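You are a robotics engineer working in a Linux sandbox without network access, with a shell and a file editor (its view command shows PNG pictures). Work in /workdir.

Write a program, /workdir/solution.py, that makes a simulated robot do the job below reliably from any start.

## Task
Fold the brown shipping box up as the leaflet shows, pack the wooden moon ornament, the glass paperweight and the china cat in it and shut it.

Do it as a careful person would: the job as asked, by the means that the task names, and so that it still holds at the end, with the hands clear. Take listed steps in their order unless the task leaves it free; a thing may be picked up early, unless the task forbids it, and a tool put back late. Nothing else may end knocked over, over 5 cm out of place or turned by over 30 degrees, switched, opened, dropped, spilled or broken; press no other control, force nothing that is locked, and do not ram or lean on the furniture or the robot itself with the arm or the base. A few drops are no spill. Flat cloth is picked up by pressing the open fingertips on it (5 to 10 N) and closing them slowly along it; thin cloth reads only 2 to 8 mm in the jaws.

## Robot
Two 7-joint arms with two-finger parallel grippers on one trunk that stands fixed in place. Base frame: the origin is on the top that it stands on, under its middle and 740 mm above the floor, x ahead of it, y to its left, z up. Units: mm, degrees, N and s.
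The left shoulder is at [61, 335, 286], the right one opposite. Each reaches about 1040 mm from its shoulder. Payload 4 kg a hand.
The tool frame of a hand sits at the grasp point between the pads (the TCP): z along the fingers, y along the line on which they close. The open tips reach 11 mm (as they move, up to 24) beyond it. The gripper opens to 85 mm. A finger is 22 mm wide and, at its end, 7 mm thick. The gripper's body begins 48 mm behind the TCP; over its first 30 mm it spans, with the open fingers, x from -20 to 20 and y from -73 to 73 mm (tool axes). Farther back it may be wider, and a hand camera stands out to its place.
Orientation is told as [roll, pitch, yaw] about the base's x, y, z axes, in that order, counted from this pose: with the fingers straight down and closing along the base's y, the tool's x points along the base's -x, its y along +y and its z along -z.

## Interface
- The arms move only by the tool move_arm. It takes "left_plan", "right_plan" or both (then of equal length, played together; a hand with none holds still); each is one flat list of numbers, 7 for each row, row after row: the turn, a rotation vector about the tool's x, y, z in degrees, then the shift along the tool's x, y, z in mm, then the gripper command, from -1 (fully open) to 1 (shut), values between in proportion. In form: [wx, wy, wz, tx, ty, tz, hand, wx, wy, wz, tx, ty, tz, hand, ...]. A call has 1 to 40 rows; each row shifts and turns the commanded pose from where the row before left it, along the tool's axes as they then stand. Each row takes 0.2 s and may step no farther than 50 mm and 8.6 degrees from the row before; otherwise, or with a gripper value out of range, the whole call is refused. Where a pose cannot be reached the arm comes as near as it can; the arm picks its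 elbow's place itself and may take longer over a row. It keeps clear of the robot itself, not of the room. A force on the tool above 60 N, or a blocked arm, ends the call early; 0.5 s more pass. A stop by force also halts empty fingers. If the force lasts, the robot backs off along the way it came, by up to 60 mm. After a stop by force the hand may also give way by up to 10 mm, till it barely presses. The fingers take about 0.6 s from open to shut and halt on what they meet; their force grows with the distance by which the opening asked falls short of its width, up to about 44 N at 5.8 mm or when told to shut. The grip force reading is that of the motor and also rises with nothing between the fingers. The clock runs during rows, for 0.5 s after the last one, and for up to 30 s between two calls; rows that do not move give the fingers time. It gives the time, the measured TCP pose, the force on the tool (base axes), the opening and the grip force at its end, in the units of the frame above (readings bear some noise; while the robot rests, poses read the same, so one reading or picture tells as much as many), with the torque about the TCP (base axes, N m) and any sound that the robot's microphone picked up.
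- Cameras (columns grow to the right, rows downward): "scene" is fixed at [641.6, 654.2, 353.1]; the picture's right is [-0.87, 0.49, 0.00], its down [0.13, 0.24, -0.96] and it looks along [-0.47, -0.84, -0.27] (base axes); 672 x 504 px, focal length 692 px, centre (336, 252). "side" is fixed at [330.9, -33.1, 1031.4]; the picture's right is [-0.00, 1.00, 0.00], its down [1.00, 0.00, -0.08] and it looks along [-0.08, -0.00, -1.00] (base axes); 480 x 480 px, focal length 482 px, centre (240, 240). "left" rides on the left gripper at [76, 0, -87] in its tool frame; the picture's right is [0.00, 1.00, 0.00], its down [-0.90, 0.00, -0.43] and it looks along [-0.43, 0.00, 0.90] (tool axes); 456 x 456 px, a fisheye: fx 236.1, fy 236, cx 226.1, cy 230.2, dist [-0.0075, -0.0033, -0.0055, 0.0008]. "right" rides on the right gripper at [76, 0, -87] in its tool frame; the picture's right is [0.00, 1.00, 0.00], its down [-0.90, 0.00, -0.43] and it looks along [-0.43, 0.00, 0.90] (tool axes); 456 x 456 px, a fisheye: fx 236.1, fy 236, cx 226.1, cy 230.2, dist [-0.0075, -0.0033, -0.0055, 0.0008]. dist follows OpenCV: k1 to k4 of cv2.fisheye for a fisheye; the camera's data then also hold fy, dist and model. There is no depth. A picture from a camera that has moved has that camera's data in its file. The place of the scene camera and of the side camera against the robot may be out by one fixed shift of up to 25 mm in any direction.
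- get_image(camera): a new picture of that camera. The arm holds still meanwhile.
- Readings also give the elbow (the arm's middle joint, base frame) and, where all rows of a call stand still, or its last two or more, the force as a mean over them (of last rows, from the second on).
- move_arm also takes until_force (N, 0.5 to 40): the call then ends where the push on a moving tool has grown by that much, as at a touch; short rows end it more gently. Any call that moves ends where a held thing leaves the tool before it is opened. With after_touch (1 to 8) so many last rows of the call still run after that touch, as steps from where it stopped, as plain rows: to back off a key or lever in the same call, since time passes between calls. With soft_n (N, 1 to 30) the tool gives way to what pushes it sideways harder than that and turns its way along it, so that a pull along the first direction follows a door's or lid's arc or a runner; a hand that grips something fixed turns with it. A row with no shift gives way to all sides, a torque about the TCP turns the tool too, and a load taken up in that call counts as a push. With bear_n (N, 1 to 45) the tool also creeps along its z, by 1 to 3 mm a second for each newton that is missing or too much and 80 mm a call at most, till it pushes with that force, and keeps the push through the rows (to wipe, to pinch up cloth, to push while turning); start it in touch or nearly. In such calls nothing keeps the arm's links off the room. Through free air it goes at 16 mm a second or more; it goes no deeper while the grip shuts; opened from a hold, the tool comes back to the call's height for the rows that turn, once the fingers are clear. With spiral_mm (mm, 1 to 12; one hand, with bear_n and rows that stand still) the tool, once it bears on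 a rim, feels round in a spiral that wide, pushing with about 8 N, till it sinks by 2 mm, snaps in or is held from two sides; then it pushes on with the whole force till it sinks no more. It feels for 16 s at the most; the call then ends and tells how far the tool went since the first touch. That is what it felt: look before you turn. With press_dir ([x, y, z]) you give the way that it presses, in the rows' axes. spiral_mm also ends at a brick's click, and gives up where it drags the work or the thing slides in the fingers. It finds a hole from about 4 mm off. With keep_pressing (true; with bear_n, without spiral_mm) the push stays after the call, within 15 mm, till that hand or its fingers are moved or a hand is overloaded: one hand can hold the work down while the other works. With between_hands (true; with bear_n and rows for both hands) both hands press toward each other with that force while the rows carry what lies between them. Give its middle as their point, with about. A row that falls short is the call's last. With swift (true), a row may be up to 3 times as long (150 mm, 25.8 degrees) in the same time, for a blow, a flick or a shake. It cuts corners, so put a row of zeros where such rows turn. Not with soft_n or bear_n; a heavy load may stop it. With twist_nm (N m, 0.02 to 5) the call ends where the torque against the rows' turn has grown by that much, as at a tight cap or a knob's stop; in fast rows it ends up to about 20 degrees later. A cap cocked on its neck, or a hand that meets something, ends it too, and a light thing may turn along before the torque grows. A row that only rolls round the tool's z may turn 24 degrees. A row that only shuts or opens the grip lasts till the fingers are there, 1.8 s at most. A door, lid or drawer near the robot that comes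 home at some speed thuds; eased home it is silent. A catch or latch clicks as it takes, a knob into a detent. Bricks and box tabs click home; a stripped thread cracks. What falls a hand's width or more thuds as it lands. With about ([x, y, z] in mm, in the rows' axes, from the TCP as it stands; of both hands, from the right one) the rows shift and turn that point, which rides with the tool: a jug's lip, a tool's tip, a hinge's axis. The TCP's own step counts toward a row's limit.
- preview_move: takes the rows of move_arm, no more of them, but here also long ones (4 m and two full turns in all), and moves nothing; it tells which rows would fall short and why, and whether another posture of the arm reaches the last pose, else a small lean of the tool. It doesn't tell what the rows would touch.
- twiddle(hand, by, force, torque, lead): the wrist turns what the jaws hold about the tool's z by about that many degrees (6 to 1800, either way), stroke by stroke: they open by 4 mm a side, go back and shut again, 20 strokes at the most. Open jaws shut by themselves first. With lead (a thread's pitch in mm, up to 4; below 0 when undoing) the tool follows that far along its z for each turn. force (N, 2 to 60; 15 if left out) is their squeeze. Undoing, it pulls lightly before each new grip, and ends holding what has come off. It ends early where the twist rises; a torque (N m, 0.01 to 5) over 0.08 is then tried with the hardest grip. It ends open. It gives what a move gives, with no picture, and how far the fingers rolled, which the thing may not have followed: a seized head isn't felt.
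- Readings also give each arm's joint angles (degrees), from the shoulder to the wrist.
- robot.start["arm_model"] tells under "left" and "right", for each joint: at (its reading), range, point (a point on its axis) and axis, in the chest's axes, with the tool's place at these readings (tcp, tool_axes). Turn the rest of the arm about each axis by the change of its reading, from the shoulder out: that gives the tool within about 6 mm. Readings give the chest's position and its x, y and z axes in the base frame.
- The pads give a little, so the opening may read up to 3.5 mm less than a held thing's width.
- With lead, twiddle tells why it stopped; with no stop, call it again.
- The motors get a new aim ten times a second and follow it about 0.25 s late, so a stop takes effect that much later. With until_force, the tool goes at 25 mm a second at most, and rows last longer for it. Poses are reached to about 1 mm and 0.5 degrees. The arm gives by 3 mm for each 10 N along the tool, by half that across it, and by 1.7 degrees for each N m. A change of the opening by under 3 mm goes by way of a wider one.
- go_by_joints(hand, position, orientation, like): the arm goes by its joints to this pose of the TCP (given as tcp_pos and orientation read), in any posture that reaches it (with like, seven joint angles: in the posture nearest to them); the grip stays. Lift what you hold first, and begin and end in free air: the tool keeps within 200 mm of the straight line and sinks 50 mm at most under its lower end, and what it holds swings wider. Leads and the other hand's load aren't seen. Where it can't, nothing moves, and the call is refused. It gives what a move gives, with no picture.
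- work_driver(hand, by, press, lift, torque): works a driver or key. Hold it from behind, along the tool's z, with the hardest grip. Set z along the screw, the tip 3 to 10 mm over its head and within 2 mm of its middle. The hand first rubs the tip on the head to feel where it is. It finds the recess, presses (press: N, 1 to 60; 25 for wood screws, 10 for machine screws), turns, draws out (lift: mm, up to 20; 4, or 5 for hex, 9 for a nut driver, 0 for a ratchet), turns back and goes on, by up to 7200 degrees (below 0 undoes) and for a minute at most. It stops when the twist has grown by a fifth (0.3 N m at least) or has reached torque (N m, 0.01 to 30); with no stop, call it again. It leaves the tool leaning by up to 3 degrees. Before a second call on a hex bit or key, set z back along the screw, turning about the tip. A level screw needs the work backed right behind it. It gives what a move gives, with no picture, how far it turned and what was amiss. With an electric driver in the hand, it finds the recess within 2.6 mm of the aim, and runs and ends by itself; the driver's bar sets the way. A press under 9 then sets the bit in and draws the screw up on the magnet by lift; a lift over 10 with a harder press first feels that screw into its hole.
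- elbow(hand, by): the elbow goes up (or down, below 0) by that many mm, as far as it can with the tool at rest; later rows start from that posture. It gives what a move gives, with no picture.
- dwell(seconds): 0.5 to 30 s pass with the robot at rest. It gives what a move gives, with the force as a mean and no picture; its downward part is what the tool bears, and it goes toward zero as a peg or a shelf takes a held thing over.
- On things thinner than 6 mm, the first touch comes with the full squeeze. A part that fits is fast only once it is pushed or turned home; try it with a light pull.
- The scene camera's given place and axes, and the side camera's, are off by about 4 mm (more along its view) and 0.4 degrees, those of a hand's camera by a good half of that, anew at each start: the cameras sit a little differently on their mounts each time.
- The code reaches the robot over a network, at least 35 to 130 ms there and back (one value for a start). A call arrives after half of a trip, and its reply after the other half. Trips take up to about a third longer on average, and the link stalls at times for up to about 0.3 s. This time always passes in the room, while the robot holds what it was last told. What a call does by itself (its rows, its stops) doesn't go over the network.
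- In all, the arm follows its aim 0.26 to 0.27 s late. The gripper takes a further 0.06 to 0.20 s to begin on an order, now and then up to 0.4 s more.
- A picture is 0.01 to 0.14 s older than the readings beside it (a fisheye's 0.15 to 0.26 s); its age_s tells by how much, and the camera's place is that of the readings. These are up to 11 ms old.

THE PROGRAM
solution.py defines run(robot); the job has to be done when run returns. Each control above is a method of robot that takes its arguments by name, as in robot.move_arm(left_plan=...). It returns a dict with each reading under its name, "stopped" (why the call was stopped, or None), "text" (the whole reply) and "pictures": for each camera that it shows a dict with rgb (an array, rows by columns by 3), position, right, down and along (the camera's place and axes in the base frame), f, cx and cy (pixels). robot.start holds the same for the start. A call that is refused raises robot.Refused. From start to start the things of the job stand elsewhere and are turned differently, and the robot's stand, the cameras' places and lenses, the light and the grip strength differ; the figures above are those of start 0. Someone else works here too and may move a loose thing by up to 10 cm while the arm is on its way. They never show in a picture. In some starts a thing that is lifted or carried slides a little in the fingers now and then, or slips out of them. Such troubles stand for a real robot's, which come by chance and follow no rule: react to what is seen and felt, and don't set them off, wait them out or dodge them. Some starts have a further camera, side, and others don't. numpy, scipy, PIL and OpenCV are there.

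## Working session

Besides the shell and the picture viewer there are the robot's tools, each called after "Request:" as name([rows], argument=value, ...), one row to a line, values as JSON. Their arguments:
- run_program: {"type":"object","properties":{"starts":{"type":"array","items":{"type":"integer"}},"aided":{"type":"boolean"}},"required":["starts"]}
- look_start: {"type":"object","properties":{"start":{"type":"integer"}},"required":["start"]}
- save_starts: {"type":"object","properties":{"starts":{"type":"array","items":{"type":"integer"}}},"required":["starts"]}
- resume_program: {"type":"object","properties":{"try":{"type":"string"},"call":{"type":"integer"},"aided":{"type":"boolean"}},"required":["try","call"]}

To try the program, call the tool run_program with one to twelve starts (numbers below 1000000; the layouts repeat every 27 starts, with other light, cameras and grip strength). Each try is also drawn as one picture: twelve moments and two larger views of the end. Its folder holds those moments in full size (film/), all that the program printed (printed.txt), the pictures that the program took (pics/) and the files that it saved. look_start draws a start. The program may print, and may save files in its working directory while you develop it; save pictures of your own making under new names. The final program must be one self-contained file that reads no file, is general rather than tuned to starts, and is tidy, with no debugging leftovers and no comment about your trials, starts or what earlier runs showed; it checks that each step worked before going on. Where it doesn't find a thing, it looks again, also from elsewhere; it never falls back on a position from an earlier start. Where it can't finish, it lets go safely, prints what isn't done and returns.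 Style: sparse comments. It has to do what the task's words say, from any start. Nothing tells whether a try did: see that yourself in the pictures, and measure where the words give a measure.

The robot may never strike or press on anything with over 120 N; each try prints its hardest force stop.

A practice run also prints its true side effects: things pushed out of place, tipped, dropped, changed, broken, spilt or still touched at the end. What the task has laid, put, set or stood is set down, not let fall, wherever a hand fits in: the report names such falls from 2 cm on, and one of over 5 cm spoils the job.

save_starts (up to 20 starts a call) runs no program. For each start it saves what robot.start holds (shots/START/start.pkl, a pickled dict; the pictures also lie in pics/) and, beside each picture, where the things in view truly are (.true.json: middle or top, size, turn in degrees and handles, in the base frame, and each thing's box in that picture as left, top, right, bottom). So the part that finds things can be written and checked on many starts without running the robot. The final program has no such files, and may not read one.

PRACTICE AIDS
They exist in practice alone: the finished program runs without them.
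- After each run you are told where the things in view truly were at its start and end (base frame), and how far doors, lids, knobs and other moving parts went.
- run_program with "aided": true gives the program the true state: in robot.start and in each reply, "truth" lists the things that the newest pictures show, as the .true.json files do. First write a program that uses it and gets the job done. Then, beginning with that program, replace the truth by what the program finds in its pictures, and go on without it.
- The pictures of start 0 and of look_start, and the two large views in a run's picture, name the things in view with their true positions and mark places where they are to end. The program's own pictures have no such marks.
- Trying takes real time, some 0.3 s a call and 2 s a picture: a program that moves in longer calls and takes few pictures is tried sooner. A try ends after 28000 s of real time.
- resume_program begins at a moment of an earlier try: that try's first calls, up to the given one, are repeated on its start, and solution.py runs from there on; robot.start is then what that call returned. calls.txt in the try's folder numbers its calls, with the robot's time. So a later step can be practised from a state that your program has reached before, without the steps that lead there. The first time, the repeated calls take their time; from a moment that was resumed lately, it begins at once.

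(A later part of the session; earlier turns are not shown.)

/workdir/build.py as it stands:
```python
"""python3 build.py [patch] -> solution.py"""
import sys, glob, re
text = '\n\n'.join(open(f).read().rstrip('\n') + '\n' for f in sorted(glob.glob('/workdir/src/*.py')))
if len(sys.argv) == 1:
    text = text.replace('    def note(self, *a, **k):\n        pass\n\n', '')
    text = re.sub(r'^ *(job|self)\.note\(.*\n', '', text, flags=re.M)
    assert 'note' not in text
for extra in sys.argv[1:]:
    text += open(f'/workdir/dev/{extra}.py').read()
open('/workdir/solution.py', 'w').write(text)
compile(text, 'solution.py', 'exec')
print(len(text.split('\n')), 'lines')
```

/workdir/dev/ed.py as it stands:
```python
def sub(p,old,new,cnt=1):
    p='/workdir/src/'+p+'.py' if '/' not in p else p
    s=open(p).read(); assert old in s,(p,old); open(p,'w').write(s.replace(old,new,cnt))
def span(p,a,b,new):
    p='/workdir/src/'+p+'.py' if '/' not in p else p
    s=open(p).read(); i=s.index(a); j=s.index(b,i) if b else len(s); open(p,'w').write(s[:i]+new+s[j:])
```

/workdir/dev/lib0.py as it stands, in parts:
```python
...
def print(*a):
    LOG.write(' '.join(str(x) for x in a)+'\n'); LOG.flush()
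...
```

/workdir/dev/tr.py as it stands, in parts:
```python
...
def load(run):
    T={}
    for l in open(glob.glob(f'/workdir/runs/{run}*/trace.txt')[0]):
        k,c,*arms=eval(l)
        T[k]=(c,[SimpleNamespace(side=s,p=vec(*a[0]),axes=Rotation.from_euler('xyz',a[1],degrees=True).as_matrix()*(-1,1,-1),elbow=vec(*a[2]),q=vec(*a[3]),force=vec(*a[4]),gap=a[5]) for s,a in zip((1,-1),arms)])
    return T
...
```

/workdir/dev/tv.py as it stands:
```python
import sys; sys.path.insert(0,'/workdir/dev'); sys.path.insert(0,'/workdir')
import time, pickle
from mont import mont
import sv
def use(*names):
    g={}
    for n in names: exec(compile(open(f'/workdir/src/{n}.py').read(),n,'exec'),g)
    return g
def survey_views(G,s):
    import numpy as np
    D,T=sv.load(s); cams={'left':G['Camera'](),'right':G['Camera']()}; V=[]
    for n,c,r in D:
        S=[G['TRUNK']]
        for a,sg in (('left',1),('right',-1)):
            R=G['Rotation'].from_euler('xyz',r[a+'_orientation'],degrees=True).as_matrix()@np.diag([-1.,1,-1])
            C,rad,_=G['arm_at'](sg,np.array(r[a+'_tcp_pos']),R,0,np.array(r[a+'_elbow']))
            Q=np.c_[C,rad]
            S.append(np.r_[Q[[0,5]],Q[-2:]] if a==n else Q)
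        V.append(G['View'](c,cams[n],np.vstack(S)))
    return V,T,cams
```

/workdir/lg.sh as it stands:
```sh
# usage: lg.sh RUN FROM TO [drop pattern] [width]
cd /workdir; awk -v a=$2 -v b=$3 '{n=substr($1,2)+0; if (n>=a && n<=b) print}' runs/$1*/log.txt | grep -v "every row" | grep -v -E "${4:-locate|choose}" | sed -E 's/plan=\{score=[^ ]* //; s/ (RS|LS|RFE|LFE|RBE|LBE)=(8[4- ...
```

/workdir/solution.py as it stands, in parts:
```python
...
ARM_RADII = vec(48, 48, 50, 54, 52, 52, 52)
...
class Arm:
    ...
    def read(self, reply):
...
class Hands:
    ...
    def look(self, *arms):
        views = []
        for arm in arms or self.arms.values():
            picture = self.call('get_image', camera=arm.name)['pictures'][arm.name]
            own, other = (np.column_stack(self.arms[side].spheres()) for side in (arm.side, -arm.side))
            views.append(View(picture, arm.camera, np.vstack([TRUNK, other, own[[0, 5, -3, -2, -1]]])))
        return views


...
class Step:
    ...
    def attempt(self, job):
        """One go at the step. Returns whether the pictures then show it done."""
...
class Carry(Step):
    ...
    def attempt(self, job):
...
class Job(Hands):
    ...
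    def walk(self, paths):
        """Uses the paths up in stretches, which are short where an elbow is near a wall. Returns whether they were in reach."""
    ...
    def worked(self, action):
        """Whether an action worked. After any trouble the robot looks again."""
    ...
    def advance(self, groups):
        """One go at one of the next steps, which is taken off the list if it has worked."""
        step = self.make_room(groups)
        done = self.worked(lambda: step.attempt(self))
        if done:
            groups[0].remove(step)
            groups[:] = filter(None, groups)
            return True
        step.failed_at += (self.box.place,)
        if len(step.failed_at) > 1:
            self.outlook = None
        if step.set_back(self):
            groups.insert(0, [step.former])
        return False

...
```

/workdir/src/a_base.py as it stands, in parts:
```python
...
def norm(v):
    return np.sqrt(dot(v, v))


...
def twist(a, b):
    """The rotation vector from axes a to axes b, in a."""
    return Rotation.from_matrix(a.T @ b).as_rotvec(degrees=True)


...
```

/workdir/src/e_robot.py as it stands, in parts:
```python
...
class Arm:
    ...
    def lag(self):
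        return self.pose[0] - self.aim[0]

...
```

```bash
cd /workdir; cat src/a_base.py src/b_model.py
```

```text
"""Folds a mailer box up from its flat blank, packs three ornaments in it and shuts it.

Units: mm, degrees, N, s. A pose is (TCP position, tool axes). The box's own frame has its
origin under the middle of its floor, with the lid toward +y.
"""
import re
from collections import Counter
from contextlib import suppress
from functools import cached_property
from itertools import product
from types import SimpleNamespace

import cv2
import numpy as np
from scipy import ndimage
from scipy.sparse.csgraph import connected_components, dijkstra
from scipy.spatial import cKDTree
from scipy.spatial.transform import Rotation

X, Y, UP = np.eye(3)
TIP = 23.8 * UP
OPEN_TIP = 10.5 * UP
WIDE = 85


class Trouble(Exception):
    """A step can't go on."""


# Geometry

def vec(*values):
    return np.array(values, float)


def dot(a, b):
    return np.einsum('...i,...i', a, b)


def norm(v):
    return np.sqrt(dot(v, v))


def unit(v):
    return v / np.maximum(norm(v), 1e-9)[..., None]


def sind(angle):
    return np.sin(np.radians(angle))


def cosd(angle):
    return np.cos(np.radians(angle))


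def wrap(angle):
    return (angle + 180) % 360 - 180


def bearing(v):
    return np.degrees(np.arctan2(v[..., 1], v[..., 0]))


def toward(angle, length=1):
    return vec(cosd(angle), sind(angle)) * length


def rotation(vectors):
    return Rotation.from_rotvec(np.radians(vectors).reshape(-1, 3)).as_matrix().reshape(*vectors.shape, 3)


def turn(axis, angle):
    return rotation(np.multiply.outer(angle, axis))


def twist(a, b):
    """The rotation vector from axes a to axes b, in a."""
    return Rotation.from_matrix(a.T @ b).as_rotvec(degrees=True)


def down(yaw, lean=(0, 0)):
    """Tool axes with the fingers down, the camera toward yaw and the wrist leaning toward lean."""
    return rotation(np.asarray(lean, float) @ [Y, -X]) @ turn(UP, yaw) * (1, -1, -1)


def yaw_and_lean(axes):
    back = -axes[:, 2]
    lean = unit(back[:2]) * np.degrees(np.arctan2(norm(back[:2]), back[2]))
    return bearing(rotation(lean @ [-Y, X]) @ axes[:, 0]), lean


def reach_to(point, yaw, lean=(0, 0), edge=(0, 0), end=TIP):
    """The pose that puts the fingers' end, or the spot `edge` beside its middle, at a point."""
    axes = down(yaw, lean)
    return vec(*point) - axes @ (end + down(yaw).T @ vec(*edge, 0)), axes


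def tip_of(pose):
    return pose[0] + pose[1] @ TIP


def shifted(pose, by):
    return pose[0] + by, pose[1]


def raised_to(pose, height):
    return shifted(pose, UP * max(0, height - tip_of(pose)[2]))


def stacked(poses):
    return np.array([p for p, _ in poses]), np.array([axes for _, axes in poses])


def between(start, poses, step=45, spin=8):
    """Poses at short steps along straight lines of the fingertips."""
    path = []
    for pose in poses:
        a, b, change = tip_of(start), tip_of(pose), twist(start[1], pose[1])
        count = int(max(norm(b - a) / step, norm(change) / spin) + .999) or 1
        for k in np.arange(1, count + 1) / count:
            axes = start[1] @ rotation(change * k)
            path.append((a + (b - a) * k - axes @ TIP, axes))
        start = pose
    return path


class Frame:
    """An upright frame on the table."""

    def __init__(self, x, y, yaw):
        self.place, self.origin, self.yaw, self.axes = vec(x, y, yaw), vec(x, y, 0), yaw, turn(UP, yaw)

    def point(self, p):
        return self.origin + np.asarray(p, float) @ self.axes.T

    def local(self, p):
        return (p - self.origin) @ self.axes

    def pose(self, pose):
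        return self.point(pose[0]), self.axes @ pose[1]

    def inner(self, x, y, yaw):
        return Frame(*self.point([x, y, 0])[:2], self.yaw + yaw)


# The box

def both_sides(half):
    return half + [(-x, y) for x, y in reversed(half)]


def cut_pattern():
    """Each panel's parent, a point of its crease, its outward direction and its flat outline."""
    panels = {
        'floor': (None, (0, 0), (0, 1), both_sides([(99, -76.5), (99, 76.5)])),
        'front': ('floor', (0, -76.5), (0, -1), both_sides([(100.5, -121.5), (100.5, -76.5)])),
        'rim': ('front', (0, -121.5), (0, -1), both_sides([(98, -128.2), (98, -121.5)])),
        'inner': ('rim', (0, -128.2), (0, -1), both_sides([(38, -171), (40, -174), (68, -174), (71, -171), (94, -171), (96, -128.2)])),
        'back': ('floor', (0, 76.5), (0, 1), both_sides([(100.5, 76.5), (100.5, 121.5)])),
        'lid': ('back', (0, 121.5), (0, 1), both_sides([(95.5, 121.5), (95.5, 264.6)])),
        'flap': ('lid', (0, 264.6), (0, 1), both_sides([(91, 264.6), (78.2, 302.7)])),
    }
    for s, tag in ((1, '+'), (-1, '-')):
        for name, parent, crease, outward, outline in (
                ('side', 'floor', (99, 0), (1, 0), [(99, -74.5), (144.5, -74.5), (144.5, 74.5), (99, 74.5)]),
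                ('front ear', 'side' + tag, (0, -73.5), (0, -1),
                 [(102, -73.5), (102, -131.3), (132, -131.3), (142.7, -112), (142.7, -73.5)]),
                ('back ear', 'side' + tag, (0, 73.2), (0, 1),
                 [(102, 73.2), (142.6, 73.2), (142.6, 108), (132, 126.5), (102, 126.5)]),
                ('wing', 'lid', (94.6, 0), (1, 0),
                 [(94.6, 127), (108.5, 136), (122.5, 151.5), (131.7, 170), (131.7, 245.3), (94.6, 259.5)])):
            panels[name + tag] = (parent, (s * crease[0], crease[1]), (s * outward[0], outward[1]),
                                  [(s * x, y) for x, y in outline])
    return panels


def along_outline(outline, spacing):
    """Evenly spread points of an outline at half the card's thickness, and the directions there."""
    points, tangents = [], []
    corners = [vec(x, y, 1.5) for x, y in outline]
    for a, b in zip(corners, corners[1:] + corners[:1]):
        count = max(1, round(norm(b - a) / spacing))
        points += [a + (b - a) * (k + .5) / count for k in range(count)]
        tangents += [unit(b - a)] * count
    return np.array(points), np.array(tangents)


def closed_outline(outline, spacing):
    corners = [vec(x, y, 1.5) for x, y in outline]
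    return np.vstack([np.linspace(a, b, int(norm(b - a) / spacing) + 1, endpoint=False)
                      for a, b in zip(corners, corners[1:] + corners[:1])])


PANELS = cut_pattern()
EDGES = {name: along_outline(panel[3], 7) for name, panel in PANELS.items()}
OUTLINES = {name: closed_outline(panel[3], 16) for name, panel in PANELS.items()}


class Box(Frame):
    """The box's place and the angles of its creases (0 is flat)."""

    def __init__(self, x, y, yaw, angles=None):
        super().__init__(x, y, yaw)
        self.angles = dict.fromkeys(PANELS, 0.) | (angles or {})

    def folded(self, angles):
        return Box(*self.place, self.angles | angles)

    def moved(self, place):
        return Box(*place, self.angles)

    def panels(self):
        """For each panel, the turn and shift that take it from the flat blank to where it is."""
        placed = {None: (self.axes, self.origin)}
        for name, (parent, crease, outward, _) in PANELS.items():
            axes, origin = placed[parent]
            fold, pivot = turn(np.cross(vec(*outward, 0), UP), self.angles[name]), vec(*crease, 1.5)
            placed[name] = axes @ fold, origin + axes @ (pivot - fold @ pivot)
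        del placed[None]
        return placed

    def outlines(self):
        return {name: OUTLINES[name] @ axes.T + origin for name, (axes, origin) in self.panels().items()}

    def patches(self):
        """For each panel, points on its edges and its face."""
        return [np.vstack([outline, (2 * outline[::2] + outline.mean(0)) / 3, (outline[::4] + 2 * outline.mean(0)) / 3])
                for outline in self.outlines().values()]

    def cloud(self):
        return np.vstack(self.patches())

    def raised(self):
        points = self.cloud()
        return points[points[:, 2] > 8]


# The robot, as spheres

UPPER_ARM, FOREARM, WRIST = 420.8, 314.4, 309.5
SHOULDERS = {1: vec(60, 330, 286), -1: vec(60, -330, 286)}
ARM_RADII = vec(48, 48, 50, 54, 52, 52, 52)


def hand_spheres(gap):
    """Rows of x, y, z and radius in the tool frame, up to the wrist."""
    k = gap / WIDE
    finger = [(0, gap / 2 + 3 * k, 14 - 13 * k, 11), (0, 3 + 47 * k, -4 - 14 * k, 13),
              (0, 14 + 36 * k, -30 - 10 * k, 21), (0, 36 + 14 * k, -63, 23), (55, 25, -160, 26)]
    middle = [(0, 0, -74, 30), (0, 0, -110, 43), (0, 0, -150, 46), (80, 0, -90, 26),
              (0, 0, -200, 48), (0, 0, -255, 50), (0, 0, -WRIST, 54)]
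    return np.array(finger + [(x, -y, z, r) for x, y, z, r in finger] + middle)


def hand_at(p, axes, gap):
    spheres = hand_spheres(gap)
    return np.swapaxes(p[..., None] + np.tensordot(axes, spheres[:, :3], (-1, -1)), -1, -2), spheres[:, 3]


def arm_at(side, p, axes, gap, elbow=None):
    """An arm's sphere centres and radii, how far it is from its joints' ends (in about mm), and its elbow's sway.

    The elbow picks its own place, and sways widely while the wrist is nearly straight.
    """
    shoulder, along = SHOULDERS[side], axes[..., 2]
    wrist = p - WRIST * along
    span, out = norm(wrist - shoulder), unit(wrist - shoulder)
    across = unit(np.cross(UP, out))
    if elbow is None:
        c = np.clip((UPPER_ARM ** 2 + span ** 2 - FOREARM ** 2) / (2 * UPPER_ARM * span), -1, 1)[..., None]
        elbow = shoulder + UPPER_ARM * (c * out + np.sqrt(1 - c * c) * np.cross(out, across))
    forearm = unit(wrist - elbow)
    bend_axis = np.cross(forearm, along)
    bend_axis = unit(bend_axis * np.sign(dot(bend_axis, across) + 1e-9)[..., None])
    roll = np.degrees(np.arccos(np.clip(-dot(bend_axis, axes[..., 1]), -1, 1)))
    bend = np.degrees(np.arccos(np.clip(dot(forearm, along), -1, 1)))
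    slack = np.min([span - 251, 715 - span, 158 - roll, 2 * (115 - bend), 8 + bend * .7], axis=0)
    links = [wrist + (elbow - wrist) * k for k in (.25, .5, .75, 1)]
    links += [elbow + (shoulder - elbow) * k for k in (.22, .45, .7)]
    centres, radii = hand_at(p, axes, gap)
    return np.concatenate([centres, np.stack(links, -2)], -2), np.r_[radii, ARM_RADII], slack, across * np.clip(140 - 4 * bend, 0, 100)[..., None]


def elbow_of(centres):
    return centres[..., -4, :]


def upright_posture(side, pose):
    """The joint angles for a pose with the elbow at its highest."""
    def angle(a, b, about):
        return np.degrees(np.arctan2(np.cross(a, b) @ about, a @ b))

    along, elbow = pose[1][:, 2], elbow_of(arm_at(side, *pose, 0)[0])
    wrist = pose[0] - WRIST * along
    upper, fore, heading = unit(elbow - SHOULDERS[side]), unit(wrist - elbow), bearing(wrist - SHOULDERS[side])
    across = vec(*toward(heading + 90), 0)
    hinge = unit(np.cross(fore, along) * np.sign(np.cross(fore, along) @ across))
    return vec(-side * heading, angle(UP, upper, across), 0, angle(upper, fore, across),
               side * angle(across, hinge, fore), angle(fore, along, hinge), side * angle(hinge, -pose[1][:, 1], along))


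def trunk_spheres():
    spheres = [(0, 0, z, 47) for z in (0, 25, 55)] + [(x, 0, 106, 28) for x in range(-90, 51, 20)]
    spheres += [(-.12 * (z - 100), 0, z, 30) for z in range(130, 720, 30)]
    for x, y, _ in SHOULDERS.values():
        spheres += [(x, y, z, 49 if z < 220 else 66) for z in range(0, 301, 25)]
    return np.array(spheres, float)


TRUNK = trunk_spheres()


def apart(a, a_radii, b, b_radii):
    """The least gap between two sets of spheres."""
    a, b = np.float32(a), np.float32(b)
    squares = a @ np.swapaxes(-2 * b, -1, -2) + (dot(a, a) + 1)[..., :, None] + dot(b, b)[..., None, :]
    return (np.sqrt(squares) - np.float32(a_radii[:, None] + b_radii)).min((-1, -2))


def arms_apart(a, a_radii, b, b_radii):
    """The gap between two arms, less the berth that the robot gives their links."""
    return apart(a, a_radii + 9 * (a_radii > 47), b, b_radii + 9 * (b_radii > 47))
```

```bash
cd /workdir; for f in runs/07[5-7]*/log.txt runs/08[23]*/log.txt; do awk -v f=$(basename $(dirname $f)) '/ plan step=/{p=$0} /STOP.*passed its limit/{s=p; sub(/.*step=/,"",s); sub(/plan=\{score=[^ ]* /,"",s); t=$0; sub(/.*stopped in/,"",t); sub(/: the force on the tool passed its limit/,"",t); sub(/\(the readings.*/,"",t); print f, $1, t, s}' $f; done | cut -c1-220; cat dev/tr.py; sed -n 108,118p runs/083_start135/calls.txt | cut -c1-200
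```

```text
075_start64 #769  row 7 (right hand) at 60 N  raising the back margin=14.3 side=-1 work={x=-35 yaw=90 tilt=-14 lean=7} help={spot=(35,-20) yaw=270 lean=(0,0)}} 
075_start77 #500  row 2 (left hand) at 60 N  locking the front margin=20.0 side=-1 work={x=0 yaw=0 tilt=12} help={spot=(0,58) yaw=180 lean=(0,20)}} 
076_start79 #121  row 2 (right hand) at 60 N  folding the right side up margin=20.0 side=1 work={along=0 yaw=0 tilt=12} help={spot=(-26,0) yaw=180 lean=(-0,-20)}} 
076_start79 #139  row 5 (right hand) at 60 N  folding the right side up margin=20.0 side=1 work={along=35 yaw=0 tilt=12} help={spot=(-26,0) yaw=180 lean=(-0,-20)}} 
076_start82 #312  row 3 (left hand) at 60 N  locking the front margin=20.0 side=-1 work={x=0 yaw=0 tilt=12} help={spot=(0,58) yaw=180 lean=(0,20)}} 
077_start87 #136  row 6 (right hand) at 60 N  folding the right side up margin=20.0 side=1 work={along=0 yaw=0 tilt=-12} help={spot=(-60,0) yaw=270 lean=(0,20)}} 
082_start120 #649  row 4 (right hand) at 60 N  raising the back margin=18.7 side=1 work={x=0 yaw=90 tilt=-14 lean=16} help={spot=(0,-20) yaw=90 lean=(-0,-20)}} 
082_start125 #60  row 5 (right hand) at 60 N  folding the right side up margin=20.0 side=1 work={along=0 yaw=0 tilt=-12} help={spot=(-26,0) yaw=180 lean=(-14,-14)}} 
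083_start135 #115  row 6 (right hand) at 60 N  folding the right side up margin=20.0 side=1 work={along=0 yaw=180 tilt=12} help={spot=(-60,0) yaw=180 lean=(-14,-14)}} 
083_start155 #146  row 7 (right hand) at 60 N  folding the right side up margin=14.2 side=1 work={along=-35 yaw=0 tilt=-12} help={spot=(-60,0) yaw=270 lean=(0,0)}} 
"""python3 tr.py RUN CALL... : poses, model gaps at these calls"""
from tv import *
import glob
G=use('a_base','b_model'); globals().update(G)
np.set_printoptions(precision=0,suppress=True,linewidth=200)
NAMES=['tip','f1','f2','knuckle','cam']*2+['body','b110','b150','camera','w200','w255','wrist','fore1','fore2','fore3','elbow','up1','up2','up3']
def load(run):
    T={}
    for l in open(glob.glob(f'/workdir/runs/{run}*/trace.txt')[0]):
        k,c,*arms=eval(l)
        T[k]=(c,[SimpleNamespace(side=s,p=vec(*a[0]),axes=Rotation.from_euler('xyz',a[1],degrees=True).as_matrix()*(-1,1,-1),elbow=vec(*a[2]),q=vec(*a[3]),force=vec(*a[4]),gap=a[5]) for s,a in zip((1,-1),arms)])
    return T
def pairs(arms,real=True,n=3):
    (A,a,*_),(B,b,*_)=[arm_at(x.side,x.p,x.axes,x.gap,x.elbow if real else None) for x in arms]
    D=norm(A[:,None]-B)-a[:,None]-b
    return ' '.join(f'{NAMES[i]}-{NAMES[j]} {D[i,j]:.0f}' for i,j in zip(*np.unravel_index(np.argsort(D,None)[:n],D.shape)))
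if __name__=='__main__':
    T=load(sys.argv[1])
    for k in map(int,sys.argv[2:]):
        if k not in T: continue
        c,arms=T[k]; print(k,c,'real:',pairs(arms),'| top:',pairs(arms,False,1))
        for x in arms: print('   ',x.p,'yaw %.0f'%yaw_and_lean(x.axes)[0],yaw_and_lean(x.axes)[1],'F',x.force,'q',x.q,'elbow',x.elbow,'off',x.elbow-elbow_of(arm_at(x.side,x.p,x.axes,0)[0]))
108 198.1 s get_image
109 198.3 s get_image
110 200.4 s move_arm
111 202.1 s move_arm
112 203.8 s move_arm
113 206.8 s move_arm
114 208.8 s move_arm
115 210.5 s move_arm
116 212.1 s move_arm
117 213.5 s move_arm
118 214.9 s move_arm
```

```bash
cd /workdir/dev; python3 tr.py 083_start135 113 114 115; python3 tr.py 083_start155 144 145 146; python3 tr.py 082_start125 59 60;  python3 tr.py 077_start87 135 136; python3 tr.py 076_start79 120 121 138 139; cd ..; grep -h "plan step=folding the .* side up" runs/07[5-7]*/log.txt runs/08[23]*/log.txt | grep -oE "(left|right) side|side=-?1" | paste - - | sort | uniq -c
```

```text
113 move_arm real: camera-b110 84 camera-knuckle 88 camera-body 90 | top: camera-b110 84
    [ 302. -119.   52.] yaw -80 [-11.  -9.] F [-2. 13.  4.] q [69. 47. -1. 87. 18. 52. -1.] elbow [176.  43. 573.] off [ 8.  2. -0.]
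    [ 349. -322.   27.] yaw -80 [ 17. -11.] F [-4. -1. 43.] q [ -7.  39.   1. 120. -14.  40. -60.] elbow [ 325. -368.  609.] off [ 0. -4. -2.]
114 move_arm real: camera-b110 63 camera-b150 70 camera-knuckle 74 | top: camera-b110 63
    [ 309. -159.   68.] yaw -80 [-12.  -1.] F [ 0. -1. 23.] q [69. 45. -1. 88. 18. 45. -3.] elbow [174.  52. 583.] off [12. -1. -2.]
    [ 350. -323.   27.] yaw -80 [ 16. -11.] F [-3. -3. 43.] q [ -7.  39.   1. 120. -14.  40. -60.] elbow [ 325. -368.  609.] off [ 1. -3. -2.]
115 move_arm real: camera-b110 37 camera-knuckle 39 camera-body 45 | top: camera-b110 37
    [ 312. -181.   48.] yaw -80 [-11.  -4.] F [-0.  2.  2.] q [69. 50. -2. 80. 17. 51. -2.] elbow [179.  29. 555.] off [10.  4.  1.]
    [ 351. -323.   28.] yaw -81 [ 16. -10.] F [1. 0. 5.] q [ -6.  39.   2. 119. -14.  40. -60.] elbow [ 324. -366.  614.] off [ 1. -1.  1.]
144 move_arm real: b150-cam 83 wrist-wrist 86 w200-cam 89 | top: b150-cam 83
    [177. 118.  53.] yaw 82 [11. -8.] F [ 0.  4. -1.] q [  55.   30.    1.  132.   -9.   32. -129.] elbow [183. 163. 652.] off [3. 4. 0.]
    [110. -68.  26.] yaw -8 [ 0. -0.] F [-3. -5. 44.] q [ 79.  31.   0. 140.  -3.   8. -84.] elbow [ 109. -116.  645.] off [ 7.  0. -1.]
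145 move_arm real: b150-cam 72 b110-cam 76 w200-cam 83 | top: b150-cam 72
    [174.  93.  53.] yaw 82 [12. -2.] F [-0.  5.  1.] q [  52.   29.   -4.  132.  -14.   28. -124.] elbow [194. 175. 654.] off [15. 12. -0.]
    [110. -68.  26.] yaw -8 [ 0. -0.] F [-2. -5. 43.] q [ 79.  31.   0. 140.  -3.   8. -84.] elbow [ 109. -116.  645.] off [ 7.  0. -1.]
146 move_arm real: b150-cam 37 b110-cam 44 w200-cam 49 | top: b150-cam 37
    [168.  61.  48.] yaw 83 [12. -3.] F [0. 0. 1.] q [  57.   32.   -2.  127.  -14.   31. -129.] elbow [187. 149. 646.] off [12.  9.  2.]
    [110. -68.  27.] yaw -8 [ 0. -0.] F [-0.  1. -1.] q [ 79.  31.   0. 140.  -3.   9. -84.] elbow [ 109. -118.  646.] off [ 7.  1. -1.]
59 move_arm real: up3-wrist 99 up2-fore1 109 up2-wrist 111 | top: up3-wrist 102
    [372. 118.  25.] yaw -9 [ -8. -11.] F [-0. -0.  1.] q [ 48.  38.   5. 119.  24.  27. -57.] elbow [238. 138. 614.] off [-6. -6. -2.]
    [180. 146.  27.] yaw 171 [-16. -13.] F [ -1. -14.  44.] q [ 95.  42.  15. 114.  24.  12.  62.] elbow [ 38. -50. 597.] off [-46.   4.  -6.]
60 move_arm real: up3-wrist 98 b150-b110 105 up2-fore1 105 | top: up3-wrist 102
    [360. 119.  25.] yaw -9 [ -9. -11.] F [-0.  1. -1.] q [ 51.  38.   6. 122.  24.  25. -60.] elbow [226. 130. 622.] off [-10. -13.   2.]
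    [180. 146.  28.] yaw 171 [-16. -13.] F [ 1. -1.  2.] q [ 95.  41.  15. 114.  24.  12.  63.] elbow [ 39. -51. 598.] off [-46.   4.  -5.]
135 move_arm real: b150-cam 83 b110-cam 83 f2-knuckle 93 | top: b150-cam 83
    [183. 501.  69.] yaw 150 [ 5. 11.] F [-5. -0. 46.] q [-52.  24.   6. 137.  -7.  31. -86.] elbow [164. 473. 666.] off [ 8. -1. -3.]
    [328. 410.  28.] yaw 59 [-12. -19.] F [  4. -10.  37.] q [ 73.  67.   2.  48.   4.  44. -16.] elbow [177.  39. 448.] off [-2. -0. -0.]
136 move_arm real: b150-cam 48 b110-cam 54 f2-knuckle 59 | top: b150-cam 48
    [212. 484.  52.] yaw 150 [ 7. 10.] F [-1.  0.  4.] q [-44.  28.   6. 137.  -9.  28. -92.] elbow [199. 470. 658.] off [ 7. -7.  0.]
    [327. 409.  29.] yaw 59 [-11. -19.] F [-0. -1.  4.] q [ 73.  67.   2.  48.   4.  44. -15.] elbow [179.  41. 451.] off [-0.  2.  2.]
120 move_arm real: b110-b110 93 b150-b150 93 b150-b110 95 | top: b110-b110 93
    [281.  31.  26.] yaw -50 [ 4. 13.] F [ 9. -7.  3.] q [ 34.  37. -12. 128. -27.  12.  33.] elbow [271. 197. 625.] off [31. 34. -2.]
    [157. 158.  25.] yaw 130 [-16. -14.] F [-4. -7. 40.] q [ 96.  42.  11. 113.  36.  13.   8.] elbow [ 38. -48. 598.] off [-31.   1.  -1.]
121 move_arm real: b150-b150 92 b110-b110 92 b150-b110 93 | top: b150-b150 92
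    [279.  35.  26.] yaw -50 [ 4. 13.] F [ 1. -0. -0.] q [ 34.  36. -12. 128. -27.  12.  33.] elbow [275. 196. 625.] off [36. 33. -4.]
    [155. 161.  26.] yaw 130 [-15. -15.] F [ 0. -1.  4.] q [ 96.  42.  12. 113.  36.  12.   7.] elbow [ 35. -49. 598.] off [-34.   0.  -1.]
138 move_arm real: up3-wrist 113 b110-b110 122 b110-knuckle 124 | top: up3-wrist 103
    [313.  51.  25.] yaw -50 [ 5. 12.] F [0. 0. 0.] q [ 29.  37. -10. 124. -24.  17.  36.] elbow [286. 207. 622.] off [25. 28. -2.]
    [156. 166.  25.] yaw 129 [-16. -14.] F [ -2. -10.  43.] q [ 95.  43.  10. 111.  36.  15.   7.] elbow [ 42. -47. 596.] off [-26.  -1.  -0.]
139 move_arm real: b110-knuckle 112 b110-b110 112 b150-b110 114 | top: up3-wrist 104
    [307.  65.  25.] yaw -50 [ 5. 13.] F [1. 1. 0.] q [ 26.  37. -12. 127. -25.  14.  38.] elbow [288. 220. 626.] off [29. 34. -2.]
    [155. 168.  27.] yaw 130 [-16. -14.] F [-0. -1.  5.] q [ 95.  43.   9. 111.  36.  16.   7.] elbow [ 42. -47. 596.] off [-25.  -1.  -1.]
     31 left side	side=-1
     29 left side	side=1
     22 right side	side=-1
     42 right side	side=1
```

```bash
cd /workdir/dev; python3 tr.py 083_start154 358 361 362 363 378 379; cd ..; bash lg.sh 083_start154 355 420 "choose|locate" 200; bash lg.sh 083_start137 725 770 "choose" 220
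```

```text
358 move_arm real: fore3-elbow 115 fore2-elbow 118 fore2-up1 118 | top: fore3-elbow 101
    [169. 122.  27.] yaw -72 [-10. -18.] F [-0.  3. 38.] q [ 90.  36.  15. 133.  10.  27. -14.] elbow [ 65.  80. 625.] off [-42.  -8.  -2.]
    [424. 160. 139.] yaw 14 [ 0. -0.] F [0. 0. 0.] q [ 56.  49.   5.  63.  -5.  68. -37.] elbow [245. -74. 564.] off [-4.  3. -0.]
361 move_arm real: fore1-up1 101 fore2-elbow 103 fore2-up1 106 | top: fore2-elbow 93
    [169. 122.  27.] yaw -72 [-10. -18.] F [ 1.  3. 42.] q [ 90.  36.  15. 133.  10.  27. -14.] elbow [ 65.  80. 625.] off [-42.  -8.  -2.]
    [423. 161.  26.] yaw 15 [ 0. -1.] F [-0. -0. -0.] q [ 55.  57.   4.  69.  -5.  55. -35.] elbow [265. -44. 519.] off [-5.  4.  2.]
362 move_arm real: fore1-up1 98 fore2-elbow 102 fore2-up1 105 | top: fore2-elbow 91
    [169. 122.  27.] yaw -72 [-10. -18.] F [-1.  3. 42.] q [ 90.  36.  15. 133.  10.  27. -14.] elbow [ 65.  80. 625.] off [-42.  -8.  -2.]
    [424. 161.  11.] yaw 15 [-0. -0.] F [-1.  0.  2.] q [ 55.  58.   4.  69.  -5.  53. -35.] elbow [269. -39. 511.] off [-4.  4.  3.]
363 move_arm real: fore3-elbow 114 fore2-elbow 116 fore2-up1 118 | top: fore3-elbow 100
    [169. 122.  27.] yaw -72 [-10. -18.] F [-0.  4. 42.] q [ 90.  36.  15. 133.  10.  27. -14.] elbow [ 65.  80. 625.] off [-42.  -8.  -2.]
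    [423. 163. 140.] yaw 15 [ 0. -1.] F [ 0. -0. -0.] q [ 55.  49.   5.  62.  -4.  68. -36.] elbow [244. -74. 560.] off [-5.  1. -3.]
378 move_arm real: fore1-up1 99 fore2-elbow 99 fore2-up1 104 | top: fore2-elbow 92
    [169. 122.  28.] yaw -72 [ -9. -18.] F [-0.  4. 42.] q [ 89.  36.  14. 133.  11.  27. -15.] elbow [ 69.  80. 624.] off [-39.  -7.  -2.]
    [423. 160.  27.] yaw 15 [ 0. -0.] F [-0. -0.  0.] q [ 55.  57.   4.  69.  -4.  55. -36.] elbow [264. -44. 518.] off [-6.  4.  0.]
379 move_arm real: fore1-up1 95 fore2-elbow 98 fore2-up1 103 | top: fore2-elbow 90
    [169. 122.  28.] yaw -72 [ -9. -18.] F [-1.  3. 42.] q [ 89.  36.  14. 133.  11.  27. -15.] elbow [ 69.  80. 624.] off [-39.  -7.  -2.]
    [424. 161.  11.] yaw 15 [ 0. -0.] F [ 0. -0.  0.] q [ 55.  58.   4.  68.  -4.  53. -36.] elbow [267. -40. 507.] off [-6.  4. -1.]
#362 560s PRINT While raising the front: the hand felt nothing where it should have.
#367 565s FAILED raising the front [220 143 107.6 WT=1 IW=1] TRUE [220 143 108.0]
#367 565s options step=raising the front least=0 now=0 best=() 
#367 565s plan step=raising the front margin=20.0 side=-1 work={hand=-1 yaw=-90 lean=0} help={spot=(0,50) yaw=180 lean=(-14,14)}} 
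#379 584s PRINT While raising the front: the hand felt nothing where it should have.
#384 589s FAILED raising the front [220 143 107.5 WT=1 IW=1] TRUE [220 143 108.0]
#384 589s options step=raising the front least=0 now=7.0 best=(((220,95,135),0)) 
#402 627s slide place=(220,95,135) stop=(220,95,135) margin=20.0 side=-1 work={spot=(-97,0) turn=180 lean=0} help={spot=0}} 
#410 640s plan step=raising the front margin=17.9 side=-1 work={hand=1 yaw=-90 lean=0} help={spot=(0,50) yaw=180 lean=(14,14)}} 
#729 1160s locate box=[180 153 410.1 RBE=95 FW=90 WT=75 IW=91 BW=46 LID=26 FL=95 RW=41 LW=43] share=0.91 TRUE [179 152 50.0 FW=89 WT=90 IW=89 BW=47 LID=25 FL=95 RW=38 LW=44]
#731 1162s tuck at=(46,26,138,-0,-20,3) forces=((0,-0,-1),(-0,0,-0)) TRUE [179 152 50.0 FW=89 WT=90 IW=89 BW=47 LID=25 FL=95 RW=38 LW=44]
#732 1165s tuck at=(46,26,92,15,-20,3) forces=((4,-2,1),(-7,1,1)) TRUE [180 152 50.0 FW=89 WT=90 IW=89 BW=43 LID=30 FL=95 RW=85 LW=90]
#733 1167s tuck at=(46,26,91,17,-20,14) forces=((7,0,1),(-7,1,1)) TRUE [181 152 50.0 FW=89 WT=90 IW=89 BW=43 LID=30 FL=95 RW=86 LW=96]
#734 1168s tuck at=(46,26,89,17,-20,14) forces=((9,-0,-0),(-8,-0,1)) TRUE [180 152 50.0 FW=89 WT=90 IW=89 BW=43 LID=30 FL=95 RW=89 LW=99]
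#735 1169s tuck at=(46,26,88,17,-20,14) forces=((9,1,2),(-8,-0,1)) TRUE [180 152 50.0 FW=89 WT=90 IW=89 BW=43 LID=30 FL=95 RW=93 LW=102]
#736 1173s tuck at=(90,48,88,17,-0,14) forces=((5,0,2),(-6,1,3)) TRUE [195 135 48.0 RBE=108 FW=89 WT=90 IW=89 BW=43 LID=62 FL=95 RW=91 LW=107]
#737 1174s tuck at=(90,54,88,17,0,14) forces=((4,-0,1),(-4,1,1)) TRUE [196 135 48.0 RBE=109 LBE=94 FW=89 WT=90 IW=89 BW=43 LID=61 FL=95 RW=91 LW=106]
#738 1176s tuck at=(90,60,88,17,0,14) forces=((2,-0,1),(-2,-1,1)) TRUE [195 135 48.0 FW=89 WT=90 IW=89 BW=43 LID=59 FL=95 RW=92 LW=102]
#739 1177s tuck at=(90,66,88,17,0,14) forces=((2,-0,-0),(-1,-0,0)) TRUE [195 137 48.0 FW=89 WT=90 IW=89 BW=43 LID=52 FL=95 RW=81 LW=94]
#740 1179s tuck at=(90,74,88,17,0,14) forces=((3,0,2),(-1,-1,0)) TRUE [194 136 48.0 FW=89 WT=90 IW=89 BW=43 LID=56 FL=95 RW=80 LW=92]
#741 1180s tuck at=(90,74,115,17,0,14) forces=((0,0,-0),(-1,0,0)) TRUE [194 136 48.0 FW=89 WT=90 IW=89 BW=43 LID=56 FL=95 RW=52 LW=62]
#745 1183s locate box=[196 136 407.8 RBE=95 FW=91 WT=75 IW=91 BW=77 LID=79 FL=95 RW=88 LW=88] share=0.59 TRUE [194 136 48.0 FW=89 WT=90 IW=89 BW=43 LID=30 FL=95 RW=52 LW=62]
#745 1183s locate box=[197 137 408.1 RS=94 RFE=83 RBE=95 FW=91 WT=74 IW=91 BW=45 LID=29 FL=95 RW=56 LW=52] share=0.82 TRUE [194 136 48.0 FW=89 WT=90 IW=89 BW=43 LID=30 FL=95 RW=52 LW=62]
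#745 1183s FAILED tucking the wings in [197 137 408.1 RS=94 RFE=83 RBE=95 FW=91 WT=74 IW=91 BW=45 LID=29 FL=95 RW=56 LW=52] TRUE [194 136 48.0 FW=89 WT=90 IW=89 BW=43 LID=30 FL=95 RW=52 LW=62]
#745 1183s locate box=[198 138 408.1 RS=95 RFE=82 RBE=95 FW=91 WT=74 IW=91 BW=45 LID=30 FL=95 RW=58 LW=52] share=0.83 TRUE [194 136 48.0 FW=89 WT=90 IW=89 BW=43 LID=30 FL=95 RW=52 LW=62]
#745 1183s options step=tucking the wings in least=0 now=40 best=(((180,150,50),0)) 
#754 1201s locate box=[197 136 408.4 RS=95 RBE=95 FW=91 WT=73 IW=91 BW=44 LID=30 FL=95 RW=58 LW=53] share=0.92 TRUE [194 136 48.0 FW=89 WT=90 IW=89 BW=46 LID=30 FL=95 RW=52 LW=62]
#755 1201s slide place=(180,150,50) stop=(180,150,410) margin=20.0 side=-1 work={spot=(0,-73) turn=0 lean=0} help={spot=0}} 
#763 1212s locate box=[180 148 410.4 RS=95 RBE=95 FW=91 WT=73 IW=91 BW=44 LID=31 FL=95 RW=58 LW=53] share=0.97 TRUE [178 149 50.0 FW=89 WT=89 IW=90 BW=46 LID=30 FL=95 RW=52 LW=62]
#763 1212s plan step=tucking the wings in margin=8.7 side=1 work={across=1 yaw=0 tilt=0} help={across=-1 yaw=0 tilt=0}} 
#770 1224s locate box=[179 147 409.8 RBE=95 FW=92 WT=72 IW=91 BW=43 LID=33 FL=95 RW=58 LW=58] share=0.93 TRUE [178 149 50.0 FW=89 WT=89 IW=90 BW=46 LID=30 FL=95 RW=52 LW=62]
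```

```bash
cd /workdir/dev; cat > dr.py <<'EOF'
from tr import *
L=[]
for d in sorted(glob.glob('/workdir/runs/08[23]*')):
    run=d.split('/')[-1]; T=load(run)
    for f in sorted(glob.glob(d+'/state*.pkl')):
        c=int(f.split('state')[-1][:-4]); S=pickle.load(open(f,'rb')); k=max(x for x in T if x<=c)
        for x in T[k][1]:
            aim=S['arms'][x.side][0]; lag=x.p-aim[0]; tw=twist(aim[1],x.axes)
            L.append((norm(lag),norm(tw)))
            if norm(lag)>3: print(run,c,x.side,lag.round(1).tolist(),round(norm(tw),1),S['step'])
L=np.array(L); print(len(L),np.percentile(L,[50,80,90,95,99],axis=0).round(2).tolist())
EOF
python3 dr.py | tail -60
```

```text
082_start129 381 1 [0.7, -2.7, -1.9] 0.3 creasing the flap
082_start129 453 -1 [2.5, 2.3, -3.2] 0.0 packing the wooden moon ornament
082_start129 585 1 [-3.6, -2.7, 0.1] 0.1 tucking the wings in
083_start137 116 1 [-1.0, -1.3, 2.8] 0.0 folding the right front ear in
083_start137 260 1 [0.7, -1.9, 3.3] 0.1 raising the front
083_start137 295 -1 [-1.4, -3.7, -0.3] 0.0 rolling the front over
083_start137 332 -1 [2.0, 2.2, 4.0] 0.1 locking the front
083_start137 401 1 [-2.7, -1.6, 0.9] 0.3 creasing the flap
083_start137 401 -1 [-2.4, 3.1, 0.3] 0.2 creasing the flap
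083_start137 431 -1 [-1.4, 3.1, 2.0] 0.1 creasing the left wing
083_start137 468 1 [0.7, 3.0, 0.0] 0.2 creasing the right wing
083_start137 539 1 [1.5, 4.8, -1.8] 0.2 raising the back
083_start137 599 -1 [-2.9, 1.7, 1.7] 0.3 packing the glass paperweight
083_start137 614 1 [0.3, -1.2, 3.3] 0.1 packing the glass paperweight
083_start137 614 -1 [-2.9, 1.6, 1.7] 0.3 packing the glass paperweight
083_start137 637 -1 [-2.9, 1.7, 1.7] 0.3 packing the china cat
083_start137 678 -1 [-2.9, 1.7, 1.7] 0.3 creasing the lid
083_start137 723 1 [-0.8, 3.4, -3.6] 0.4 tucking the wings in
083_start137 723 -1 [-1.0, 1.6, 2.6] 0.3 tucking the wings in
083_start138 100 -1 [1.5, -4.4, 0.5] 0.3 folding the right side up
083_start138 132 -1 [2.7, -0.8, 1.6] 0.0 folding the right back ear in
083_start138 157 -1 [0.9, 3.5, 0.0] 0.0 folding the right front ear in
083_start138 229 -1 [1.9, -2.3, -0.5] 0.3 folding the left front ear in
083_start138 252 1 [3.3, 3.6, 2.8] 0.3 raising the front
083_start138 252 -1 [1.0, -3.7, 0.5] 0.0 raising the front
083_start138 297 1 [-2.8, -1.2, -1.7] 0.2 rolling the front over
083_start138 334 -1 [2.0, -2.9, 3.4] 0.1 locking the front
083_start138 373 -1 [1.4, -2.0, 2.7] 0.3 creasing the left wing
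083_start138 458 1 [-0.4, -3.2, 0.8] 0.0 creasing the flap
083_start138 579 1 [2.2, -0.5, -2.3] 0.3 packing the glass paperweight
083_start138 579 -1 [5.1, -1.5, 0.3] 0.1 packing the glass paperweight
083_start138 649 -1 [-0.8, 1.3, 2.6] 0.2 creasing the lid
083_start140 170 -1 [0.1, -1.4, 2.7] 0.2 folding the right back ear in
083_start140 214 -1 [0.8, -2.2, 2.6] 0.1 folding the right front ear in
083_start143 551 1 [1.8, -2.4, 1.0] 0.0 locking the front
083_start143 726 -1 [-2.8, -1.3, -0.4] 0.0 packing the wooden moon ornament
083_start145 515 -1 [0.3, -1.6, 2.9] 0.0 creasing the left wing
083_start145 554 -1 [-2.9, 4.4, 0.3] 0.3 creasing the flap
083_start147 48 1 [-0.5, 3.2, -0.2] 0.0 folding the left side up
083_start147 103 1 [2.9, 2.7, 3.1] 0.1 folding the right side up
083_start147 141 1 [-0.2, 4.0, 0.1] 0.1 folding the left back ear in
083_start147 167 1 [2.8, -1.7, -0.8] 0.1 folding the right front ear in
083_start147 167 -1 [-2.7, 2.7, -0.6] 0.2 folding the right front ear in
083_start147 523 1 [0.8, -1.5, -3.0] 0.2 raising the back
083_start147 644 -1 [-0.7, -3.0, 2.0] 0.2 creasing the lid
083_start147 698 1 [0.4, -1.4, -2.8] 0.2 tucking the wings in
083_start147 718 1 [0.0, 1.8, 2.5] 0.2 shutting the lid
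083_start152 602 -1 [-0.8, -1.1, -3.1] 0.2 tucking the wings in
083_start154 308 -1 [1.9, -1.2, 2.6] 0.5 folding the right front ear in
083_start154 348 -1 [0.8, -1.1, 3.6] 0.4 raising the front
083_start154 367 -1 [1.4, -1.0, 5.6] 0.5 raising the front
083_start155 249 -1 [-0.6, 1.0, 3.4] 0.2 folding the right front ear in
083_start155 346 -1 [-3.5, 0.4, 2.1] 0.2 folding the left back ear in
083_start155 465 -1 [0.9, 2.2, 3.6] 0.4 rolling the front over
083_start155 496 1 [-3.0, -0.2, -2.1] 0.2 locking the front
083_start155 555 -1 [-4.8, 2.5, -2.9] 0.2 creasing the flap
083_start155 676 1 [-0.3, -3.1, 0.7] 0.4 lifting the lid
083_start155 823 -1 [0.4, 0.7, -3.3] 0.0 creasing the lid
083_start155 864 1 [1.4, 1.4, 2.6] 0.1 tucking the wings in
1058 [[1.45, 0.17], [2.44, 0.3], [3.05, 0.36], [3.69, 0.41], [4.99, 0.49]]
```

```bash
cd /workdir/dev; cat > e.py <<'EOF'
from ed import *
sub('e_robot','''['pictures'][arm.name]
''','''['pictures'][arm.name]
            if not arm.pressing:
                # Rows are relative, so small errors add up unless the aim is set right while the arm rests.
                arm.aim = arm.pose
''')
sub('h_job','''        done = self.worked(lambda: step.attempt(self))
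        if done:
''','''        if self.worked(lambda: step.attempt(self)):
''')
sub('b_model','''    return np.concatenate([centres, np.stack(links, -2)], -2), np.r_[radii, ARM_RADII], slack, across * np.clip(140 - 4 * bend, 0, 100)[..., None]
''','''    sway = across * np.clip(140 - 4 * bend, 0, 100)[..., None]
    return np.concatenate([centres, np.stack(links, -2)], -2), np.r_[radii, ARM_RADII], slack, sway
''')
EOF
python3 e.py; cd ..; python3 build.py; cat > dev/lint.py <<'EOF'
import ast,re,collections
src=open('/workdir/solution.py').read(); t=ast.parse(src)
for f in ast.walk(t):
    if isinstance(f,ast.FunctionDef):
        st={n.id for n in ast.walk(f) if isinstance(n,ast.Name) and isinstance(n.ctx,ast.Store)}|{a.arg for a in f.args.args}
        ld={n.id for n in ast.walk(f) if isinstance(n,ast.Name) and isinstance(n.ctx,ast.Load)}
        u=st-ld-{'_','self','job'}
        if u: print('unused',f.name,f.lineno,u)
words=collections.Counter(re.findall(r'\w+',src))
for n in ast.walk(t):
    name=n.name if isinstance(n,(ast.FunctionDef,ast.ClassDef,ast.alias)) else n.id if isinstance(n,ast.Name) and isinstance(n.ctx,ast.Store) else n.attr if isinstance(n,ast.Attribute) and isinstance(n.ctx,ast.Store) else None
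    if name and words[name]==1: print('once',name)
print('long',[(k+1,len(l)) for k,l in enumerate(src.split('\n')) if len(l)>135])
print('comments',sum(l.strip().startswith('#') for l in src.split('\n')))
EOF
python3 dev/lint.py; grep -nE "^\s*#" solution.py; grep -nE "truth|open\(|pickle" solution.py; python3 - <<'EOF'
import pickle,glob
s=pickle.load(open(glob.glob('/workdir/shots/*/start.pkl')[0],'rb')); print(list(s))
EOF
grep -c get_image runs/083_start154/trace.txt
```

```text
2354 lines
once run
once numpy
once __call__
once FAIR
long [(672, 142), (1117, 138), (1186, 140), (1451, 144), (1688, 147), (1894, 140), (2047, 149), (2073, 144), (2172, 138)]
comments 19
30:# Geometry
146:# The box
238:# The robot, as spheres
326:# Seeing
549:# The ornaments
615:# The room
700:        # A leaflet's thin top overhangs its stand at both ends and hardly shows edge-on.
707:        # The elbows pick their own place, so they need more room from the walls.
724:# Moving and feeling
853:                # Rows are relative, so small errors add up unless the aim is set right while the arm rests.
860:# Planning
1196:# The steps
1370:        # A hand that leans onto the ear's top edge tips the wall, and the ear then digs into the card below.
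1407:        # The wall has given way outward, and only an upright one will stop the front.
1472:        # The edge sticks to the finger, so the push has to ease as it rises, or the rim buckles in place of the front.
1498:        # Held behind the back's crease, the floor may tip up.
1519:        # The edge now lies under the fingertip, which draws the front back off the ears.
1558:        # The outer finger runs lower, so it stands the front up again before the inner one gets to the edge.
2027:# The job
['stopped', 'text', 'time_s', 'left_tcp_pos', 'left_orientation', 'left_contact_force', 'left_ft_torque', 'left_finger_gap', 'left_gripper_force', 'left_joint angles', 'left_elbow', 'right_tcp_pos', 'right_orientation', 'right_contact_force', 'right_ft_torque', 'right_finger_gap', 'right_gripper_force', 'right_joint angles', 'right_elbow', 'chest position', 'chest axes', 'pictures', 'arm_model']
0
```

```bash
cd /workdir; awk 'length>130{print FILENAME": "$0}' src/*.py | sed 's#src/##'
```

```text
b_model.py:         'inner': ('rim', (0, -128.2), (0, -1), both_sides([(38, -171), (40, -174), (68, -174), (71, -171), (94, -171), (96, -128.2)])),
d_room.py:         self.sheet = np.float32(np.stack([values[:, :-1], np.diff(values, axis=1)], -1).swapaxes(0, 1).reshape(-1, self.size[2], 2))
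d_room.py:         self.from_things, self.distance = (Field(values, self.ground[0, 0], self.CELL) for values in (things, np.minimum(things, self.trunk)))
f_plan.py:             for patch in step.after.folded({name: other.before.angles[name] for other in others for name in other.result}).patches():
f_plan.py:             self.maps[step, others] = labels.ravel(), np.where(free, labels, ndimage.maximum_filter(labels, 3, mode='wrap')).ravel()
f_plan.py:                     scores = (score for group in groups for score in sorted((self.prospect(step, place) for step in group), reverse=True))
f_plan.py:         states = (ways[:, :-1, None] + np.linspace(0, 1, 11)[:, None] * np.diff(ways, axis=1)[:, :, None]).reshape(len(ways), -1, 6)
f_plan.py:         tried[:, 1:-1] += chance.normal(size=(len(tried), 3, 6)) * pace * chance.uniform(.1, 1.5, (len(tried), 3, 1)) * (1, 1, 1, 2, .8, .8)
g_steps.py:         along, behind = vec(-self.across * sind(angle), self.end * cosd(angle)), vec(self.across * cosd(angle), self.end * sind(angle))
g_steps.py:         return reach_to((self.across * x, self.end * 58, 35), way.yaw, way.lean, (-self.across * (4.6 if way.yaw % 180 else 11), 0))
g_steps.py:         return [self.pose(way, 1, -183, 0, -1, 4), self.pose(way, 1, -163, 18, 8, 2), self.pose(way, -1, -140, 50), self.pose(way, -1, -76, 68)]
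g_steps.py:         return [self.before, self.before.folded({'front': 92, 'rim': 30, 'inner': 5}), self.before.folded({'front': 90, 'rim': 90})]
g_steps.py:             ways = styles(yaw={yaw: min(skew / 4, 9) for yaw, skew in skews.items() if skew < 20 or turns > 90}, lean=dict.fromkeys(self.LEANS, 0))
g_steps.py:             role = Role(ways, lambda way: [self.grasp(place, way.yaw, way.lean, z) for z in (85, 0)], gap=self.gap, with_box=False)
g_steps.py:                 self.pose(way, 80, 45, 95, 17, -5, 14), self.pose(way, 90, 74, 95, 17, 0, 14), self.pose(way, 90, 74, 115, 17, 0, 14)]
g_steps.py:             job.play({arm: between(arm.aim, [job.box.pose(self.pose(way, *point)) for point in points], step) for arm, way in ways.items()})
g_steps.py:                     {(u, v * s): cost for (u, v), cost in lid.items()}) for name, tag, s in (('right', '+', 1), ('left', '-', -1))]
h_job.py:         orders = [legs, legs[::-1]][:len(legs)] + [aside + sorted(goals.items(), key=lambda leg: leg[0] is aside[0][0]) for aside in asides if aside]
h_job.py:             spheres = [arm_at(arm.side, *stacked(path + path[-1:] * (count - len(path))), max(arm.gap, arm.opening))[:2] for arm, path in paths]
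h_job.py:         for (x, y, yaw), side in product(((330, 150, -90), (300, 110, -170), (370, 420, -90), (130, 660, 0), (370, 420, 170)), self.arms):
h_job.py:         counts = () if way is None else sorted({max(2, round(len(way) * share)) for share in (1, .8, .6, .4, .2, 0)}, reverse=True)
h_job.py:             return min((self.outlook.lack_from(groups, step, self.box.place, limit), -self.outlook.prospect(step, self.box.place), k)
```

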